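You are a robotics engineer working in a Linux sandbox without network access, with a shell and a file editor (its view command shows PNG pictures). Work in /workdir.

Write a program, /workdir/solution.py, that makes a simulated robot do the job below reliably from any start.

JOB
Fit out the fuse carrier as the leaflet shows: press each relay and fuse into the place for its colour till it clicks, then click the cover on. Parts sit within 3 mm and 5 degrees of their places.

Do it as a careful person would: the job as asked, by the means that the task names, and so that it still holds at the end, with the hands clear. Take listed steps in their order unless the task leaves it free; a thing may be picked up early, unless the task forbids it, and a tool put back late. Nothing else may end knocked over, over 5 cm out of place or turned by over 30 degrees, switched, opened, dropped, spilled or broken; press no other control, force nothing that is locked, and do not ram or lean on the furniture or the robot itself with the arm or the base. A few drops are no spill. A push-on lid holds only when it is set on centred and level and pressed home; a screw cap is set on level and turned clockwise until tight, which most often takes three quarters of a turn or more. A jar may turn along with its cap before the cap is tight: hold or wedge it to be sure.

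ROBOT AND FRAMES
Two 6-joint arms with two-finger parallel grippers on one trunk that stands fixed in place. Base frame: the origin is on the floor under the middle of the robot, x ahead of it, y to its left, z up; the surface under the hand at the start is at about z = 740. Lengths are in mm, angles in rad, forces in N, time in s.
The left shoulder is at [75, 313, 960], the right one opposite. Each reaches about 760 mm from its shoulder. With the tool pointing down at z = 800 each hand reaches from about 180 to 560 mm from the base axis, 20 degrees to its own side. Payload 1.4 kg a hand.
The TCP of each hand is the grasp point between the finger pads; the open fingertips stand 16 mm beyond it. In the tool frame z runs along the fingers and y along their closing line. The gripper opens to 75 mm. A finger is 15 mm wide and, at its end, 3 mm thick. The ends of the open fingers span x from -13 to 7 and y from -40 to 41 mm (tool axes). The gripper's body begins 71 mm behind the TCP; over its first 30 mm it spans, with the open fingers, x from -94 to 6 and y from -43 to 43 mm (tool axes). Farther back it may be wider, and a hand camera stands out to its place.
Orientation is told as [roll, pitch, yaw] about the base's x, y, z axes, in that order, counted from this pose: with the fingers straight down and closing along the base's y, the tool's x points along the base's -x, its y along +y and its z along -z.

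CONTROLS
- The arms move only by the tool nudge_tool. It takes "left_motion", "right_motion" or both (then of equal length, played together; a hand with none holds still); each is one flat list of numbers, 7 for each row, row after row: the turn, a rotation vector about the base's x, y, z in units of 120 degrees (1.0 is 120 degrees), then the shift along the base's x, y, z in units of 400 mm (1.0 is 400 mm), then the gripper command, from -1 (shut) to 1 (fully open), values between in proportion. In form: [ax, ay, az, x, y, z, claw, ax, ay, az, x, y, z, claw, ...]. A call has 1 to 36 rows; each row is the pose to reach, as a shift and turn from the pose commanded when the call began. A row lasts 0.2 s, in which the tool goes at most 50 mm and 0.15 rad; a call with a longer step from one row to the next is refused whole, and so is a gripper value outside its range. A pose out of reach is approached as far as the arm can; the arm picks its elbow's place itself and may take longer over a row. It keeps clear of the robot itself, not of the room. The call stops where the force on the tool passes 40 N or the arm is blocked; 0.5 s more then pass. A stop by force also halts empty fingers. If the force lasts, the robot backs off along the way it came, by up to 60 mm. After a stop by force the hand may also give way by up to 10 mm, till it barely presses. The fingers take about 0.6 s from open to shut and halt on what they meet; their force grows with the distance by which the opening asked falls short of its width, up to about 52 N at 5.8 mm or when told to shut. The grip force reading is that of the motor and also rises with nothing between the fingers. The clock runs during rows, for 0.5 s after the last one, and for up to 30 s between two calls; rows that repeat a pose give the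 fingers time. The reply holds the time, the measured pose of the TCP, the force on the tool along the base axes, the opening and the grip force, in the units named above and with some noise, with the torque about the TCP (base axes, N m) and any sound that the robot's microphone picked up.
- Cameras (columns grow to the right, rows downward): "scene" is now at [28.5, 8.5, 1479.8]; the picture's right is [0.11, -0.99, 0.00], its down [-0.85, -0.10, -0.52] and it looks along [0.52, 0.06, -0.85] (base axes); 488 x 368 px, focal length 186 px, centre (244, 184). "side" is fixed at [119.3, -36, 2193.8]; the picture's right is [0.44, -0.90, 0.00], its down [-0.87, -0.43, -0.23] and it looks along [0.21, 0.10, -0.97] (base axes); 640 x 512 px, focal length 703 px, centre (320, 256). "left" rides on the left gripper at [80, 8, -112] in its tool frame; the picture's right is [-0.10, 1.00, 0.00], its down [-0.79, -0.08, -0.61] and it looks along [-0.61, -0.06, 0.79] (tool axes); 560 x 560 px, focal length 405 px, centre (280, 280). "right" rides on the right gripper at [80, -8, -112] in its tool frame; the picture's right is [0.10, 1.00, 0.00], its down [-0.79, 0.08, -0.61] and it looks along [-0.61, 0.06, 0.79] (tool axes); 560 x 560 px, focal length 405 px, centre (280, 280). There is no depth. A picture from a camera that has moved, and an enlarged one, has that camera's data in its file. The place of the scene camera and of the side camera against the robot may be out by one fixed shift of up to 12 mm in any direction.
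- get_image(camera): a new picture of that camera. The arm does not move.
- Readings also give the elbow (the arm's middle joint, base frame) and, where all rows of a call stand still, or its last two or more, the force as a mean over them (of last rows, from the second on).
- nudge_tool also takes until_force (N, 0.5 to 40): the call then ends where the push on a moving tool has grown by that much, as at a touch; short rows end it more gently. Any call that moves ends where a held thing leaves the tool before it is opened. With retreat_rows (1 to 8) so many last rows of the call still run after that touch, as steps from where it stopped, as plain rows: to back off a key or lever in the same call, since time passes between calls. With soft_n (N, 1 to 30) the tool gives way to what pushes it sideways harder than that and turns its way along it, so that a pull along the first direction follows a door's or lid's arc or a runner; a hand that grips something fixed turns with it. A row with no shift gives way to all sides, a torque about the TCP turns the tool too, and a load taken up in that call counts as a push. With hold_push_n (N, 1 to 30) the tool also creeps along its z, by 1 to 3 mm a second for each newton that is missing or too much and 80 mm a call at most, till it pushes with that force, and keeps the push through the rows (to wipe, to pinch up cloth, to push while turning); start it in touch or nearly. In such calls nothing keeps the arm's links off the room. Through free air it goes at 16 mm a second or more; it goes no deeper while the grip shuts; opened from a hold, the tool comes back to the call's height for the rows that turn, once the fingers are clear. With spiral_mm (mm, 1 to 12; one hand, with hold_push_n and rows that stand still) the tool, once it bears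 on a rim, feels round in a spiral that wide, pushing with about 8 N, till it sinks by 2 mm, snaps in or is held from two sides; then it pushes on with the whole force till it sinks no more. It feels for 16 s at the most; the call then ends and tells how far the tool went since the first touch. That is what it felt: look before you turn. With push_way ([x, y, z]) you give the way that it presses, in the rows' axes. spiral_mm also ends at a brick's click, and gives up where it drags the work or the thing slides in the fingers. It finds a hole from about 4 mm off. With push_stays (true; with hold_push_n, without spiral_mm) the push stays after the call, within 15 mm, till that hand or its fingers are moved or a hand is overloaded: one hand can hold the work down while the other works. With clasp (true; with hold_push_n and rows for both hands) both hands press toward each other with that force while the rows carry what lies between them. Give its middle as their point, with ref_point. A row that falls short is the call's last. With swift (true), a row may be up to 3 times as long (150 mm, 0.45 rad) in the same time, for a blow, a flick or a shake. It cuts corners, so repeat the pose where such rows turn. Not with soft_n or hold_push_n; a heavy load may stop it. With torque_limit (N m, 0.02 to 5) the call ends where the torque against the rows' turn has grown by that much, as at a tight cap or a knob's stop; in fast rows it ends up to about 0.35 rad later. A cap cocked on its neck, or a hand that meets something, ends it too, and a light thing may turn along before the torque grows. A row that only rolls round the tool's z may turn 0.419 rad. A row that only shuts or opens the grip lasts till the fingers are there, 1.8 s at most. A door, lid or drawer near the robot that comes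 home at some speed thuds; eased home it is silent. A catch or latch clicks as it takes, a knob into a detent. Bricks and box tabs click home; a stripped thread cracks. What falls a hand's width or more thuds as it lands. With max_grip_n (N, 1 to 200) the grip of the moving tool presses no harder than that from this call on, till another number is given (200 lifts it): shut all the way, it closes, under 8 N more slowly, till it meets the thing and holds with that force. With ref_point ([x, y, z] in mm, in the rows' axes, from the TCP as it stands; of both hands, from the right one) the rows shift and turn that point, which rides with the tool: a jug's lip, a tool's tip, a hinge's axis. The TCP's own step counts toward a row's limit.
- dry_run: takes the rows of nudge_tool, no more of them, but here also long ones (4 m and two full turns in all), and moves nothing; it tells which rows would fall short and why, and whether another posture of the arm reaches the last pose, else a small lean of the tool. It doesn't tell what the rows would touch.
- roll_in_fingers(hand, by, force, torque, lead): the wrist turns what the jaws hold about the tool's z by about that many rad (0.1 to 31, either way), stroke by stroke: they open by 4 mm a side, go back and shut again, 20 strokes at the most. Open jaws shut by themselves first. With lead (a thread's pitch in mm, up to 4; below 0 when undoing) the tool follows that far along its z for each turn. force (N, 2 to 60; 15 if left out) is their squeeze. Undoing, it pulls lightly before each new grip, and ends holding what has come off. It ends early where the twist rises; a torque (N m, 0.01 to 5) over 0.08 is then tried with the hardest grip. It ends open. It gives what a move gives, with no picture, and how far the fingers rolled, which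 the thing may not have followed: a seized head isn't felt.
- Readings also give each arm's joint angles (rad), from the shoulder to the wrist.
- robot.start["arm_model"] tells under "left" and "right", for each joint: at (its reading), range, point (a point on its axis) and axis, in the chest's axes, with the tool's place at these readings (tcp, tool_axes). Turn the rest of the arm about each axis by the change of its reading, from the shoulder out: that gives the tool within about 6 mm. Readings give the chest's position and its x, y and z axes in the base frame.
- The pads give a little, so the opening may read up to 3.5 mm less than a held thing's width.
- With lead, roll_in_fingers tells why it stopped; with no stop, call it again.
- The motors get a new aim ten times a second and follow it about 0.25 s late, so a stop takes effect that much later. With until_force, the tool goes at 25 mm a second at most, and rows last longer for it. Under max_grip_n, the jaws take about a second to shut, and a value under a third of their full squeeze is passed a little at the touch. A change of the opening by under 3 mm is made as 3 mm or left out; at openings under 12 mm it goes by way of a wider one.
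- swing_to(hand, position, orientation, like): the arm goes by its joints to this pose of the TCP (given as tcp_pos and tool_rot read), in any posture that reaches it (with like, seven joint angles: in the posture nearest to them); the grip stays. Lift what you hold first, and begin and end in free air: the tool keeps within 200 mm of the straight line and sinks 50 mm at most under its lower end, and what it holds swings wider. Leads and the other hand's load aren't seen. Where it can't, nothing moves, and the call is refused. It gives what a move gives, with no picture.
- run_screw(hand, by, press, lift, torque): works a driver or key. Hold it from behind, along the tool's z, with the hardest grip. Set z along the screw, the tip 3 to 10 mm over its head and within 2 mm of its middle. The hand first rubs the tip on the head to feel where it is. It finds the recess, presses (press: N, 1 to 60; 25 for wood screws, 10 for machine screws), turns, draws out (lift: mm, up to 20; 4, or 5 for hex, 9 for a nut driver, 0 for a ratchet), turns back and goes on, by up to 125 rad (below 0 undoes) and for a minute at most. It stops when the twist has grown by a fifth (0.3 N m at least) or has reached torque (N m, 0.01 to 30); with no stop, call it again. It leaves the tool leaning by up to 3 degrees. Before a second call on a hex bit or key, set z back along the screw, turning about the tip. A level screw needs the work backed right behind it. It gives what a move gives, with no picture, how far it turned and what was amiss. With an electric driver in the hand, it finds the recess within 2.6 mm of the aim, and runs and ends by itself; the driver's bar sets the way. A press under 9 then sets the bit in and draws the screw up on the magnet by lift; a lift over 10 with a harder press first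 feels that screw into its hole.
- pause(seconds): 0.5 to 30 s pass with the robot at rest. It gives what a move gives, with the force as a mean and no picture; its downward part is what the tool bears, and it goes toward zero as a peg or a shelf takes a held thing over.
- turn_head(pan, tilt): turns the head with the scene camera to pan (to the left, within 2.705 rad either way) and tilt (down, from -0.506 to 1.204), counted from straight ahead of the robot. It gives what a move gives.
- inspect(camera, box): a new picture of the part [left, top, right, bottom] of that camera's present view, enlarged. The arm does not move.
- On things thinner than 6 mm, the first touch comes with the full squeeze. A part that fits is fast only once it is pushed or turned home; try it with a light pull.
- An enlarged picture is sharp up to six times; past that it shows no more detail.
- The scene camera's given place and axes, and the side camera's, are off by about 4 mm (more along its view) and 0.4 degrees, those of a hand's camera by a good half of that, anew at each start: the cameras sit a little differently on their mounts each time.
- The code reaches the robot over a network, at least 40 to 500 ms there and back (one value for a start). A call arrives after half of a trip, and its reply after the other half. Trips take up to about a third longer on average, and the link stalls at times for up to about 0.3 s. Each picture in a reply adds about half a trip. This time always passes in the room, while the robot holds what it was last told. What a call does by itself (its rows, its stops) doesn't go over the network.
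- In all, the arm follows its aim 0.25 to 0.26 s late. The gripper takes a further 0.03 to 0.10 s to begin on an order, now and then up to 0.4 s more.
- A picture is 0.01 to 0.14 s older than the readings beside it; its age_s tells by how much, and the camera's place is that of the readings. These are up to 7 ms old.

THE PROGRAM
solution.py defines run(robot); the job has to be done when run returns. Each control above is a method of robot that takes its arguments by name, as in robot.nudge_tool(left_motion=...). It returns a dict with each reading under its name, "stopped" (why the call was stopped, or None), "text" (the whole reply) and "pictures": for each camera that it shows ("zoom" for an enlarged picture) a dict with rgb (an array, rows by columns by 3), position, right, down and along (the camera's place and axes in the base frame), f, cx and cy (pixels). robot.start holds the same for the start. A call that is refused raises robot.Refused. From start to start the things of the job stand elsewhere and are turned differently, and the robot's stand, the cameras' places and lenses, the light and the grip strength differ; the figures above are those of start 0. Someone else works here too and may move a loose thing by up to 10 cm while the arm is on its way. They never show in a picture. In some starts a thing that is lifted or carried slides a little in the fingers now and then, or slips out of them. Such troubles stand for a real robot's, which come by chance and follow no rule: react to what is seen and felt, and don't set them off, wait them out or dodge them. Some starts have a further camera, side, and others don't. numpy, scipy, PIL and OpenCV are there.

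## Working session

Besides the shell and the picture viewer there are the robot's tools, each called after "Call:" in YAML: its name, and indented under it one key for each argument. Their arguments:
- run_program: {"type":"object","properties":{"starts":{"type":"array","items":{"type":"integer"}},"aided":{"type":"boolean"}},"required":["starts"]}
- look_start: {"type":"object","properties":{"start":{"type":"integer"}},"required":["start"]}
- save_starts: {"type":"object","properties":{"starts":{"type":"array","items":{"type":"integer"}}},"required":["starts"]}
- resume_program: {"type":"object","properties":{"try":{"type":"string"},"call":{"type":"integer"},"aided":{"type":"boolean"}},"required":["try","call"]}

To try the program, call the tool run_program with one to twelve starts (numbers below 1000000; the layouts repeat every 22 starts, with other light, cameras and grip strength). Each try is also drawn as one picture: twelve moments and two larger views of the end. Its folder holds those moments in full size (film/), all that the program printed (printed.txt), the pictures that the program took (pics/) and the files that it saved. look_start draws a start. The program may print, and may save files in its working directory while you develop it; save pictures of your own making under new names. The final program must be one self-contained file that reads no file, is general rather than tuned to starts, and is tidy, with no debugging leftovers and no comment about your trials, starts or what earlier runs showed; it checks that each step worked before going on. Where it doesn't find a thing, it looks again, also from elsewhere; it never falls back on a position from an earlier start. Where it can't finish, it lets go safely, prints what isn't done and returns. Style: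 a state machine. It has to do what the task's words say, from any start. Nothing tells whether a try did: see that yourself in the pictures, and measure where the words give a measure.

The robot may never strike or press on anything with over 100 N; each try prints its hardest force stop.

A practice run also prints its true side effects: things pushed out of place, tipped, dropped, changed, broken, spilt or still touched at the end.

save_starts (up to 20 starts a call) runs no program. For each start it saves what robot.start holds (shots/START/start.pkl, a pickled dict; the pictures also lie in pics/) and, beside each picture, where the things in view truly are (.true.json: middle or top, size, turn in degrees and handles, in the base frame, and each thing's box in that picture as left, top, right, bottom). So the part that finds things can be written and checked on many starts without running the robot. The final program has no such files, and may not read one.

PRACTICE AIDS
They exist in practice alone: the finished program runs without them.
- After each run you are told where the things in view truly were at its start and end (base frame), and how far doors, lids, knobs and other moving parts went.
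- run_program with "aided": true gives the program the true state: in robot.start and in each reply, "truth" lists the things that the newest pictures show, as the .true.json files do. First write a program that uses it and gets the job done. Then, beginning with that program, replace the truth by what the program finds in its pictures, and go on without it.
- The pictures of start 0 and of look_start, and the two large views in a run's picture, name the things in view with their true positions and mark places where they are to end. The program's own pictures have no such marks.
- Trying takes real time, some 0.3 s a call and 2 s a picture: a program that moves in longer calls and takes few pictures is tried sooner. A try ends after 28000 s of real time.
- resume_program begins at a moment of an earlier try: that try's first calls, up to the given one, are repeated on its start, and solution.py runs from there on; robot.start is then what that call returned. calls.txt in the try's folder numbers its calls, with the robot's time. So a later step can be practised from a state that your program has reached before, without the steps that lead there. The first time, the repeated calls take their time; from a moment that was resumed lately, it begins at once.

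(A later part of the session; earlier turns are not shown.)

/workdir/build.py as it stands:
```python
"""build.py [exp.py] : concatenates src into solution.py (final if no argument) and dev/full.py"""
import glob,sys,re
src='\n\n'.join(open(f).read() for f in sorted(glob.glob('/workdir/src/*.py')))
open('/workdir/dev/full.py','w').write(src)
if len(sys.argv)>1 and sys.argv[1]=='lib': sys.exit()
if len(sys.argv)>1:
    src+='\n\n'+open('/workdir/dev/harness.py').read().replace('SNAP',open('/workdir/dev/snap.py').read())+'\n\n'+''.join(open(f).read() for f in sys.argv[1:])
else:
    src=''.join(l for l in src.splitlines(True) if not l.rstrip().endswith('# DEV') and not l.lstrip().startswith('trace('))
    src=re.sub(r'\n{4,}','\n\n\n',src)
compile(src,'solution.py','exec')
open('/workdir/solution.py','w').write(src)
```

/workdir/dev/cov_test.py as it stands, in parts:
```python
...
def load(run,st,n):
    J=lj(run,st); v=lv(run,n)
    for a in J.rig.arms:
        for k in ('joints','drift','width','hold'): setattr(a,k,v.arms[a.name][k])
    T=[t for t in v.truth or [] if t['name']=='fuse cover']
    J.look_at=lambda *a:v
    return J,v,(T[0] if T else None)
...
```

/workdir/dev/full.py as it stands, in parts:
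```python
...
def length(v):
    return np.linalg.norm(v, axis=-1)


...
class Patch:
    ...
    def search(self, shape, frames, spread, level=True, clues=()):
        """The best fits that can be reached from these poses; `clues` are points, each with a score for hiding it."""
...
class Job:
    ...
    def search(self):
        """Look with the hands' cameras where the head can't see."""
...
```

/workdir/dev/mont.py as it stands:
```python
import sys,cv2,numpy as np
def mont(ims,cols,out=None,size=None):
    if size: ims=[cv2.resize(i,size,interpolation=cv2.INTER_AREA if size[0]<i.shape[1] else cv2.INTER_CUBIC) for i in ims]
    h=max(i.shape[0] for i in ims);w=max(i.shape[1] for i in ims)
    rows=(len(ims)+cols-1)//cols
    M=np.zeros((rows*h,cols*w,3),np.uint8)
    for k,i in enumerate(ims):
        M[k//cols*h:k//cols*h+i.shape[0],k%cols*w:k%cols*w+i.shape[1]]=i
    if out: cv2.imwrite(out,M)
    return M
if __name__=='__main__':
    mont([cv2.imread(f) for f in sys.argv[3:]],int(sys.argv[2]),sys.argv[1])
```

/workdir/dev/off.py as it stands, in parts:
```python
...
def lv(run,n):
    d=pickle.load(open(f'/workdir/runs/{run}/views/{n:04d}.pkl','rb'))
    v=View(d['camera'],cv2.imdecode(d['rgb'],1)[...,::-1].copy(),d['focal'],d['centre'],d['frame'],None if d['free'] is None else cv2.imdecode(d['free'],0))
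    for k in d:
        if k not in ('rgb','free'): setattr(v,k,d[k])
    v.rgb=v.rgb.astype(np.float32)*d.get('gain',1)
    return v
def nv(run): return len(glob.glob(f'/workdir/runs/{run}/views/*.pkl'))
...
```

Call:
run_program:
  starts: [164,5,12,19]
  aided: true

```text
start 164: the program ran to its end; ended at 741 s after 479 calls; force stops 0; side effects: none; picture: runs/061_start164/film.png
truly, at the start (base frame, mm): blade fuse middle [389.0, 332.0, 744.0], turned -157.0 degrees; blade fuse middle [382.0, 94.0, 744.0], turned -68.0 degrees; blade fuse middle [556.0, 465.0, 744.0], turned -96.0 degrees; blade fuse middle [305.0, 311.0, 744.0], turned -91.0 degrees; blade fuse middle [438.0, -9.0, 744.0], turned 107.0 degrees; blade fuse middle [453.0, 114.0, 744.0], turned 139.0 degrees; blade fuse middle [466.0, 204.0, 744.0], turned -170.0 degrees; blade fuse middle [570.0, 224.0, 750.0], turned 88.0 degrees; relay middle [484.0, 58.0, 754.0], turned -94.0 degrees; relay middle [358.0, -90.0, 752.0], turned -169.0 degrees; relay middle [366.0, -223.0, 752.0], turned 149.0 degrees; relay middle [475.0, -406.0, 752.0], turned 148.0 degrees; fuse cover middle [764.0, -322.0, 773.0], turned 20.0 degrees; fuse rack middle [551.0, 337.0, 750.0], turned -91.0 degrees; relay rack middle [501.0, -232.0, 750.0], turned -91.0 degrees
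truly, at the end (base frame, mm): blade fuse middle [389.0, 332.0, 744.0], turned -157.0 degrees; blade fuse middle [545.0, 137.0, 785.0], turned -92.0 degrees; blade fuse middle [556.0, 465.0, 744.0], turned -96.0 degrees; blade fuse middle [305.0, 311.0, 744.0], turned -91.0 degrees; blade fuse middle [543.0, 53.0, 785.0], turned -91.0 degrees; blade fuse middle [453.0, 114.0, 744.0], turned 139.0 degrees; blade fuse middle [466.0, 204.0, 744.0], turned -170.0 degrees; blade fuse middle [570.0, 224.0, 750.0], turned 88.0 degrees; relay middle [598.0, 149.0, 789.0], turned -91.0 degrees; relay middle [597.0, 93.0, 789.0], turned -91.0 degrees; relay middle [594.0, 38.0, 789.0], turned 88.0 degrees; relay middle [475.0, -406.0, 752.0], turned 148.0 degrees; fuse cover middle [569.0, 66.0, 806.0], turned 89.0 degrees
Done: all relays and fuses and the cover are home.

start 5: the program ran to its end; ended at 804 s after 515 calls; force stops 0; side effects: none; picture: runs/061_start5/film.png
truly, at the start (base frame, mm): blade fuse middle [507.0, 133.0, 744.0], turned -13.0 degrees; blade fuse middle [571.0, 396.0, 744.0], turned 55.0 degrees; blade fuse middle [374.0, 69.0, 744.0], turned 119.0 degrees; blade fuse middle [706.0, 290.0, 744.0], turned 153.0 degrees; blade fuse middle [632.0, 198.0, 744.0], turned -133.0 degrees; blade fuse middle [638.0, -63.0, 744.0], turned 174.0 degrees; blade fuse middle [398.0, -58.0, 744.0], turned 49.0 degrees; blade fuse middle [588.0, -31.0, 744.0], turned -73.0 degrees; relay middle [287.0, -47.0, 752.0], turned 131.0 degrees; relay middle [313.0, -373.0, 752.0], turned -1.0 degrees; relay middle [618.0, -121.0, 752.0], turned 39.0 degrees; relay middle [321.0, -294.0, 752.0], turned 136.0 degrees; fuse cover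 middle [580.0, -384.0, 773.0], turned 78.0 degrees; relay rack middle [401.0, -334.0, 750.0], turned -96.0 degrees; fuse rack middle [500.0, 228.0, 750.0], turned -96.0 degrees
truly, at the end (base frame, mm): blade fuse middle [507.0, 133.0, 744.0], turned -13.0 degrees; blade fuse middle [476.0, 29.0, 785.0], turned 84.0 degrees; blade fuse middle [374.0, 69.0, 744.0], turned 119.0 degrees; blade fuse middle [706.0, 290.0, 744.0], turned 153.0 degrees; blade fuse middle [467.0, -54.0, 785.0], turned -96.0 degrees; blade fuse middle [638.0, -63.0, 744.0], turned 174.0 degrees; blade fuse middle [398.0, -58.0, 744.0], turned 49.0 degrees; blade fuse middle [652.0, 72.0, 744.0], turned -10.0 degrees; relay middle [531.0, 37.0, 789.0], turned 83.0 degrees; relay middle [524.0, -18.0, 789.0], turned 84.0 degrees; relay middle [518.0, -74.0, 789.0], turned 83.0 degrees; relay middle [321.0, -294.0, 752.0], turned 136.0 degrees; fuse cover middle [494.0, -43.0, 806.0], turned 83.0 degrees; relay rack middle [401.0, -334.0, 750.0], turned -96.0 degrees
Done: all relays and fuses and the cover are home.
Setbacks on the way: K2: the thing isn't where it was.

start 12: the program ran to its end; ended at 774 s after 512 calls; force stops 0; side effects: none; picture: runs/061_start12/film.png
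truly, at the start (base frame, mm): blade fuse middle [345.0, 168.0, 744.0], turned 1.0 degrees; blade fuse middle [327.0, 2.0, 744.0], turned 106.0 degrees; blade fuse middle [344.0, 88.0, 744.0], turned -56.0 degrees; blade fuse middle [389.0, -151.0, 744.0], turned 21.0 degrees; blade fuse middle [483.0, 339.0, 744.0], turned 36.0 degrees; blade fuse middle [582.0, 166.0, 744.0], turned -87.0 degrees; blade fuse middle [682.0, 315.0, 744.0], turned -73.0 degrees; blade fuse middle [396.0, 35.0, 744.0], turned -4.0 degrees; relay middle [549.0, -269.0, 752.0], turned 86.0 degrees; relay middle [441.0, -250.0, 756.0], turned -18.0 degrees; relay middle [607.0, -263.0, 752.0], turned -97.0 degrees; relay middle [507.0, -298.0, 752.0], turned 113.0 degrees; fuse cover middle [647.0, -456.0, 773.0], turned 16.0 degrees; relay rack middle [413.0, -384.0, 750.0], turned -95.0 degrees; fuse rack middle [499.0, 181.0, 750.0], turned -95.0 degrees; leaflet middle [733.0, 7.0, 873.0], turned -88.0 degrees
truly, at the end (base frame, mm): blade fuse middle [345.0, 168.0, 744.0], turned 1.0 degrees; blade fuse middle [327.0, 2.0, 744.0], turned 106.0 degrees; blade fuse middle [344.0, 88.0, 744.0], turned -56.0 degrees; blade fuse middle [389.0, -151.0, 744.0], turned 21.0 degrees; blade fuse middle [473.0, -102.0, 785.0], turned 85.0 degrees; blade fuse middle [582.0, 166.0, 744.0], turned -87.0 degrees; blade fuse middle [682.0, 315.0, 744.0], turned -73.0 degrees; blade fuse middle [480.0, -18.0, 785.0], turned -95.0 degrees; relay middle [524.0, -121.0, 789.0], turned 84.0 degrees; relay middle [529.0, -65.0, 789.0], turned 85.0 degrees; relay middle [534.0, -9.0, 789.0], turned -95.0 degrees; relay middle [507.0, -298.0, 752.0], turned 113.0 degrees; fuse cover middle [500.0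, -90.0, 806.0], turned 85.0 degrees; relay rack middle [413.0, -384.0, 750.0], turned -95.0 degrees
Done: all relays and fuses and the cover are home.

start 19: the program ran to its end; ended at 803 s after 445 calls; force stops 0; side effects: none; picture: runs/061_start19/film.png
truly, at the start (base frame, mm): blade fuse middle [256.0, 165.0, 744.0], turned -134.0 degrees; blade fuse middle [252.0, 341.0, 744.0], turned -142.0 degrees; blade fuse middle [616.0, 218.0, 744.0], turned 11.0 degrees; blade fuse middle [529.0, 297.0, 750.0], turned 34.0 degrees; blade fuse middle [593.0, 307.0, 744.0], turned -24.0 degrees; blade fuse middle [587.0, 443.0, 744.0], turned -126.0 degrees; blade fuse middle [321.0, 307.0, 744.0], turned 114.0 degrees; blade fuse middle [474.0, 565.0, 744.0], turned -47.0 degrees; relay middle [322.0, 184.0, 752.0], turned 29.0 degrees; relay middle [344.0, -299.0, 752.0], turned 98.0 degrees; relay middle [248.0, -134.0, 752.0], turned 128.0 degrees; relay middle [437.0, -335.0, 752.0], turned 156.0 degrees; fuse cover middle [690.0, -245.0, 773.0], turned -173.0 degrees; fuse rack middle [426.0, 406.0, 750.0], turned -84.0 degrees; relay rack middle [455.0, -165.0, 750.0], turned -84.0 degrees
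truly, at the end (base frame, mm): blade fuse middle [256.0, 165.0, 744.0], turned -134.0 degrees; blade fuse middle [252.0, 341.0, 744.0], turned -142.0 degrees; blade fuse middle [616.0, 218.0, 744.0], turned 11.0 degrees; blade fuse middle [529.0, 297.0, 750.0], turned 34.0 degrees; blade fuse middle [457.0, 123.0, 785.0], turned -84.0 degrees; blade fuse middle [587.0, 443.0, 744.0], turned -126.0 degrees; blade fuse middle [321.0, 307.0, 744.0], turned 114.0 degrees; blade fuse middle [447.0, 207.0, 785.0], turned 96.0 degrees; relay middle [511.0, 115.0, 789.0], turned 96.0 degrees; relay middle [505.0, 171.0, 789.0], turned 97.0 degrees; relay middle [498.0, 227.0, 789.0], turned 97.0 degrees; relay middle [437.0, -335.0, 752.0], turned 156.0 degrees; fuse cover middle [481.0, 140.0, 806.0], turned -83.0 degrees; fuse rack middle [426.0, 406.0, 750.0], turned -84.0 degrees
Done: all relays and fuses and the cover are home.
```

```bash
cd /workdir && for s in 164 5 12 19; do echo == $s; awk '/STATE REVIEW/{f=1} f&&/sits K|STATE|SETBACK/' runs/061_start$s/log.txt | awk '/STATE APPROACH cover/{exit} {print}' | cut -c1-150; done
```

```text
== 164
c401 v88 445s STATE REVIEW F5 t=615
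c404 v89 448s   sits K1 True 0.76 0.20 1.00 [ 0. -0.02 -0.17 0.08 1.22 0.63]
c408 v91 453s   sits K1 True 0.83 1.00 1.00 [ 0.67 0.66 -0.83 0.29 0.72 0.44]
c411 v92 456s   sits K2 True 0.76 0.98 1.00 [ 0. -0.01 -0.64 -0.49 1.49 0.52]
c412 v93 457s   sits K3 True 0.80 0.20 1.00 [ 0. -0. 0.44 -0.99 -3.99 -0.35]
c416 v95 461s   sits K3 True 0.75 0.88 1.00 [-0.37 0.04 0.47 -0.57 -3.68 -0.28]
c420 v97 465s STATE CHOOSE F5 t=648
== 5
c460 v101 546s STATE REVIEW F5 t=718
c463 v102 550s   sits K1 True 0.72 0.20 1.00 [ 0. -0.01 -0.17 0.13 -0.85 -0.16]
c467 v104 554s   sits K1 True 0.76 1.00 1.00 [ 0.07 -0.34 -0.55 -0.24 -0.23 -0.56]
c470 v105 558s   sits K2 True 0.66 0.98 1.00 [-0. -0. -0.04 -0.61 0.09 -0.03]
c471 v106 559s   sits K3 True 0.80 0.20 1.00 [ 0. -0.01 0.02 -0.21 -0.85 -0.36]
c475 v108 563s   sits K3 True 0.82 1.00 1.00 [-0.14 -0.53 0.26 -0.2 0.07 -0.36]
c479 v110 567s STATE CHOOSE F5 t=750
== 12
c457 v100 546s STATE REVIEW F5 t=691
c460 v101 550s   sits K1 True 0.74 0.20 1.00 [ 0. -0. -0.03 -0.38 -0.71 -0.05]
c464 v103 554s   sits K1 True 0.77 0.95 1.00 [-0.57 0.21 -0.53 -0.55 0.77 0.25]
c467 v104 558s   sits K2 True 0.68 0.98 1.00 [ 0. 0.01 0.07 -0.2 -0.2 0.6 ]
c468 v105 559s   sits K3 True 0.78 0.20 1.00 [ 0.01 0.02 -0.15 -0.3 -0.33 -0.48]
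c472 v107 563s   sits K3 True 0.78 1.00 1.00 [-0.56 0.42 0.15 0.07 0.28 -0.46]
c476 v109 566s STATE CHOOSE F5 t=723
== 19
c391 v88 497s STATE REVIEW F5 t=704
c394 v89 501s   sits K1 True 0.74 0.20 1.00 [ 0.01 -0.01 -0.12 0.23 -1.52 0.06]
c398 v91 505s   sits K1 True 0.80 1.00 1.00 [-0.28 0.02 -0.18 0.36 -0.74 0.29]
c401 v92 509s   sits K2 True 0.70 0.98 1.00 [-0. -0.01 -0.03 -0.19 -0.84 -0.33]
c402 v93 509s   sits K3 True 0.79 0.20 1.00 [ 0. -0.01 -0.15 -0.02 -0.38 -0.18]
c406 v95 514s   sits K3 True 0.73 0.94 1.00 [-0.18 0.32 -0.15 0.18 0.21 0.22]
c410 v97 518s STATE CHOOSE F5 t=738
```

```bash
cd /workdir/dev && python - <<'E'
from off import *
import re
run='061_start164'
v=lv(run,95)
for t in v.truth if isinstance(v.truth,list) else v.truth.values(): print(t)
rows=[]
for f in sorted(glob.glob('/workdir/runs/0[3-6]*/log.txt')):
    st=None
    for l in open(f):
        if ' STATE ' in l: st=l.split(' STATE ')[1].split()[0]
        m=re.search(r'sits (\w+) True \S+ \S+ \S+ \[(.*)\]',l)
        if m and st=='REVIEW':
            o=np.array(m.group(2).split(),float); rows.append((length(o[3:]),f.split('/')[-2],m.group(1),o))
rows.sort(key=lambda r:-r[0])
print(len(rows),np.percentile([r[0] for r in rows],[50,90,99]))
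for r in rows[:14]: print(r)
E
grep -n "SET_IN K3" -A32 ../runs/061_start164/log.txt | cut -c1-170 | tail -40
```

```text
{'name': 'blade fuse', 'centre': [389.0, 332.0, 744.0], 'size': [9.0, 29.0, 34.0], 'yaw': -157.0, 'tilt': 90, 'foot_top_z': [740.0, 749.0]}
{'name': 'blade fuse', 'centre': [545.0, 137.0, 785.0], 'size': [9.0, 29.0, 34.0], 'yaw': -92.0, 'tilt': 0, 'foot_top_z': [768.0, 802.0]}
{'name': 'blade fuse', 'centre': [556.0, 465.0, 744.0], 'size': [9.0, 29.0, 34.0], 'yaw': -96.0, 'tilt': 90, 'foot_top_z': [740.0, 749.0]}
{'name': 'blade fuse', 'centre': [305.0, 311.0, 744.0], 'size': [9.0, 29.0, 34.0], 'yaw': -91.0, 'tilt': 90, 'foot_top_z': [740.0, 749.0]}
{'name': 'blade fuse', 'centre': [543.0, 53.0, 785.0], 'size': [9.0, 29.0, 34.0], 'yaw': -91.0, 'tilt': 0, 'foot_top_z': [768.0, 802.0]}
{'name': 'blade fuse', 'centre': [453.0, 114.0, 744.0], 'size': [9.0, 29.0, 34.0], 'yaw': 139.0, 'tilt': 90, 'foot_top_z': [740.0, 749.0]}
{'name': 'blade fuse', 'centre': [466.0, 204.0, 744.0], 'size': [9.0, 29.0, 34.0], 'yaw': -170.0, 'tilt': 90, 'foot_top_z': [740.0, 749.0]}
{'name': 'blade fuse', 'centre': [570.0, 224.0, 750.0], 'size': [9.0, 29.0, 34.0], 'yaw': 88.0, 'tilt': 109, 'foot_top_z': [740.0, 760.0]}
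{'name': 'relay', 'centre': [598.0, 149.0, 789.0], 'size': [30.0, 24.0, 39.0], 'yaw': -91.0, 'tilt': 1, 'foot_top_z': [769.0, 808.0]}
{'name': 'relay', 'centre': [597.0, 93.0, 789.0], 'size': [30.0, 24.0, 39.0], 'yaw': -91.0, 'tilt': 1, 'foot_top_z': [769.0, 809.0]}
{'name': 'relay', 'centre': [594.0, 38.0, 789.0], 'size': [30.0, 24.0, 39.0], 'yaw': 88.0, 'tilt': 4, 'foot_top_z': [769.0, 810.0]}
{'name': 'relay', 'centre': [475.0, -406.0, 752.0], 'size': [30.0, 24.0, 39.0], 'yaw': 148.0, 'tilt': 90, 'foot_top_z': [740.0, 764.0]}
{'name': 'fuse cover', 'centre': [764.0, -322.0, 773.0], 'size': [257.0, 123.0, 67.0], 'yaw': 20.0, 'tilt': 0, 'foot_top_z': [740.0, 807.0]}
{'name': 'fuse rack', 'centre': [551.0, 337.0, 750.0], 'size': [150.0, 112.0, 20.0], 'yaw': -91.0, 'tilt': 0, 'foot_top_z': [740.0, 760.0]}
{'name': 'leaflet', 'centre': [872.0, 25.0, 873.0], 'size': [420.0, 193.0, 265.0], 'yaw': -91.0, 'tilt': 0, 'foot_top_z': [740.0, 1005.0]}
{'name': 'relay rack', 'centre': [501.0, -232.0, 750.0], 'size': [220.0, 48.0, 20.0], 'yaw': -91.0, 'tilt': 0, 'foot_top_z': [740.0, 760.0]}
541 [1.03 1.67 3.22]
(np.float64(4.694134638035002), '043_start208', 'K3', array([ 0.  , -0.  ,  0.4 ,  0.44, -4.67,  0.18]))
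(np.float64(4.1258574866323245), '061_start164', 'K3', array([ 0.  , -0.  ,  0.44, -0.99, -3.99, -0.35]))
(np.float64(3.73439419451134), '061_start164', 'K3', array([-0.37,  0.04,  0.47, -0.57, -3.68, -0.28]))
(np.float64(3.6368392870733235), '030_start2', 'K1', array([ 0.01, -0.  ,  0.26,  0.37, -3.61,  0.24]))
(np.float64(3.5390959297538123), '045_start10', 'K4', array([ 0.  , -0.  ,  0.18, -0.52, -3.48, -0.38]))
(np.float64(3.224918603623973), '035_start22', 'K2', array([-0.  ,  0.01, -0.05, -2.86, -1.18, -0.91]))
(np.float64(3.2037634119890943), '045_start10', 'K3', array([ 0.  , -0.01, -0.27, -0.52, -3.16,  0.09]))
(np.float64(3.122226769470789), '035_start22', 'K1', array([ 0.01, -0.01,  0.17,  0.75, -3.03, -0.07]))
(np.float64(3.030033003120593), '030_start27', 'K1', array([ 0.  , -0.02, -0.37,  2.01, -2.23,  0.41]))
(np.float64(2.7193749281774293), '035_start34', 'K1', array([ 0.  , -0.01,  0.1 , -0.35, -2.65, -0.5 ]))
(np.float64(2.680037313173083), '057_start120', 'K4', array([ 0.  ,  0.01, -0.63, -0.11,  2.59,  0.68]))
(np.float64(2.5404133521929064), '057_start120', 'K4', array([ 0.  ,  0.01, -0.43,  0.06,  2.49,  0.5 ]))
(np.float64(2.3850576512948276), '057_start120', 'K4', array([ 0.  ,  0.01, -0.57, -0.01,  2.28,  0.7 ]))
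(np.float64(2.3355727348982307), '057_start120', 'K4', array([ 0.  ,  0.01, -0.45, -0.09,  2.22,  0.72]))
207:c272 v60 302s STATE SET_IN K3 t=430
208-c272 v60 302s   path right 3 -2.25
209-c276 v61 308s   hold right 29.10 0.75 0.98 0.90 [-0.12 0.02 0.09 0.1 0.01 0.12]
210-c277 v62 309s   carrier right 243 261 [ 0.21 0.24 0.44 -0. -0.12 -0.1 ]
211-c278 v62 311s   settle [ 1.74 -1.18 1.86]
212-c279 v62 312s   settle [ 1.47 -0.5 1.74]
213-c280 v62 313s   settle [-1.16 -2.65 -2.34]
214-c281 v62 314s   landed 2.58 [ 0.94 -0.44 8.52] [-1.8 -1.1 0.6]
215-c282 v62 317s   borne 6.01 [ 0.18 -0.62 5.09] [-1.3 0.2 0.8]
216-c282 v62 317s STATE PRESS K3 t=448
217-c283 v62 322s   TEXT heard: snap
218-c283 v62 322s   push 22.00 1 [ 1.37 -1.77 -0.42 -0.47 -0.17 -0.36] [-4.2 -0.8 4.5]
219-c285 v62 324s STATE CHECK K3 t=457
220-c286 v63 324s   carrier right 241 257 [-0. 0.3 0.77 -0.02 -0.16 -0.22]
221-c287 v64 325s   sits K3 True 0.66 1.00 1.00 [-0.38 0.15 0.18 -0.36 -0.88 -0.76]
222-c287 v64 325s STATE CHOOSE K3 t=457
223-c287 v64 325s   path right 2 -4.00
224-c305 v66 335s STATE APPROACH F2 t=465
225-c305 v66 335s   reach right yellow [381.12 97.36 744.58] 41.00 [112.5]
226-c305 v66 335s   path right 1 -4.00
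227-c308 v67 339s   examined 89.52 0.89 0.98 1.00
228-c308 v67 339s   seen 0.89 0.98 1.00 [-1.16 1.89 -0.06 -0.36 0.11 0.5 ] -0.21
229-c308 v67 339s STATE GRASP F2 t=478
230-c309 v67 340s   settle [ 1.32 -0.04 -0.41]
231-c310 v67 340s   settle [-0.1 -1.06 -0.19]
232-c311 v67 341s   at grasp [ 1.37 -0.56 -0.12 -0.17 0.02 -0.13] [-0.3 -1.4 2.4] 0.29
233-c313 v67 344s   lifted 0.00 [ 1.06 -1.67 34.71] [ 0.8 -0.2 0.2]
234-c313 v67 344s STATE DECIDE F2 t=487
235-c314 v68 344s   hold right 27.90 0.94 0.97 0.86 [-0.92 0.2 0.15 0.12 0.01 -0.37]
236-c314 v68 344s   held [1] [112.35] [0.36] [1.31 0.14 9.28] inf
237-c314 v68 345s   handover 1.22 [0.41 0.41 0.45]
238-c314 v68 345s STATE HAND_OVER F2 t=487
239-c314 v68 345s   path right 1 -11.50
```

```bash
cd /workdir/dev && python - <<'E'
from off import *
def tl(run):
    last={}
    for n in range(20,nv(run)+1):
        try: d=pickle.load(open(f'/workdir/runs/{run}/views/{n:04d}.pkl','rb'))
        except FileNotFoundError: continue
        for t in d['truth'] or []:
            if t['name'] in('relay','blade fuse') and 783<t['centre'][2]<791.5 and t['tilt']<12:
                k=(t['name'],round(t['centre'][0]/1),round(t['centre'][1]/1))
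                kk=next((q for q in last if q[0]==k[0] and abs(q[1]-k[1])<6 and abs(q[2]-k[2])<6),k)
                if kk not in last: last[kk]=[]
                if not last[kk] or last[kk][-1][1]!=t['tilt']: last[kk].append((d['call'],t['tilt']))
    return last
for run in sorted(glob.glob('/workdir/runs/0[3-6]*/')):
    run=run.split('/')[-2]
    if not glob.glob(f'/workdir/runs/{run}/states/*REVIEW*'): continue
    for k,v in tl(run).items():
        if max(x[1] for x in v)>=3: print(run,k,v)
E
awk '/STATE REVIEW/{f=1} f&&/sits K3|STATE|SETBACK|push|TEXT/' ../runs/043_start208/log.txt | head -20 | cut -c1-150
```

```text
030_start2 ('relay', 493, 279) [(140, 3)]
030_start27 ('relay', 531, 37) [(250, 0), (944, 6), (1003, 7)]
043_start208 ('relay', 594, 37) [(282, 4), (873, 0)]
043_start242 ('relay', 476, 228) [(170, 4), (1064, 0)]
045_start10 ('relay', 594, 38) [(267, 3)]
045_start10 ('relay', 593, -18) [(323, 3)]
053_start18 ('relay', 534, -95) [(213, 0), (392, 3), (431, 0)]
057_start120 ('relay', 593, -18) [(974, 1), (1009, 0), (1052, 2), (1348, 4), (2024, 3)]
061_start164 ('relay', 594, 38) [(286, 4)]
c855 v179 1035s STATE REVIEW F8 t=1261
c860 v182 1039s   sits K3 True 0.79 0.93 1.00 [ 0. -0. 0.4 0.44 -4.67 0.18]
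c860 v182 1039s STATE PRESS_AGAIN K3 t=1268
c868 v182 1050s   push 22.00 0 [ 2.08 -2.33 0.54 -0.45 -0.5 -0.12] [2. 0.3 0.1]
c869 v182 1054s   push 32.00 0 [-0.77 -0.59 -0.01 -0.15 -0.06 -0. ] [-0.9 0.4 0.7]
c870 v182 1060s   push 42.00 0 [-0.19 -0.8 0.16 0.12 0.32 -0.13] [-0.4 -0.3 0.4]
c872 v182 1062s STATE CHECK K3 t=1304
c874 v184 1063s   sits K3 True 0.76 0.86 0.98 [ 0.45 0.41 -0.86 0.32 -0.41 0.27]
c874 v184 1063s STATE REVIEW K3 t=1304
c879 v187 1067s   sits K3 True 0.80 1.00 1.00 [ 0. 0. -0.27 -0.14 -0.45 -0.12]
c888 v196 1072s STATE CHOOSE K3 t=1311
c904 v198 1080s STATE APPROACH cover t=1311
c910 v200 1085s STATE GRASP cover t=1329
c916 v200 1090s SETBACK stopped in row 6 (right hand): the held thing left the tool; the commanded pose is now the measured one
c916 v200 1090s STATE RECOVER cover t=1338
c917 v200 1091s STATE CHOOSE cover t=1340
c935 v202 1102s STATE APPROACH cover t=1345
c938 v203 1106s STATE GRASP cover t=1357
c942 v203 1110s STATE DECIDE cover t=1365
c943 v204 1111s STATE SET_IN cover t=1365
```

```bash
cd /workdir && python build.py && python dev/lint.py; wc -l solution.py; grep -c "trace\|DEV" solution.py; cp solution.py /tmp/final_062.py; rm -rf /tmp/src_062; cp -r src /tmp/src_062; sed -n 1,40p solution.py
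```

```text
unused: []
attrs never read: set()
2717 lines; [(120, 0), (125, 0), (130, 0), (135, 0), (140, 0)]
[]
2716 solution.py
0
"""Fit out a fuse carrier with two arms: relays, then fuses, then the cover.

The print on the carrier serves as the target on which both arms and the head
camera are calibrated. A part that lies on its side is picked up by one hand
and taken over from its top by the other, which sets it into its place under
the eye of its own camera and presses it home.

Lengths are in mm and angles in rad. A pose is a 4 x 4 matrix.
"""
import contextlib
import itertools
from collections import Counter
from dataclasses import dataclass, field, replace
from enum import Enum, auto

import cv2
import numpy as np
from scipy.ndimage import grey_erosion, map_coordinates
from scipy.optimize import least_squares
from scipy.spatial import ConvexHull
from scipy.spatial.distance import cdist
from scipy.spatial.transform import Rotation

# ---------------------------------------------------------------- geometry

EX, EY, EZ = np.eye(3)
DEG = np.pi / 180


def unit(v):
    return v / np.maximum(np.linalg.norm(v, axis=-1, keepdims=True), 1e-12)


def length(v):
    return np.linalg.norm(v, axis=-1)


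def pose(rotation=np.eye(3), position=(0, 0, 0)):
    rotation, position = np.asarray(rotation), np.asarray(position)
    out = np.zeros(np.broadcast_shapes(rotation.shape[:-2], position.shape[:-1]) + (4, 4))
```

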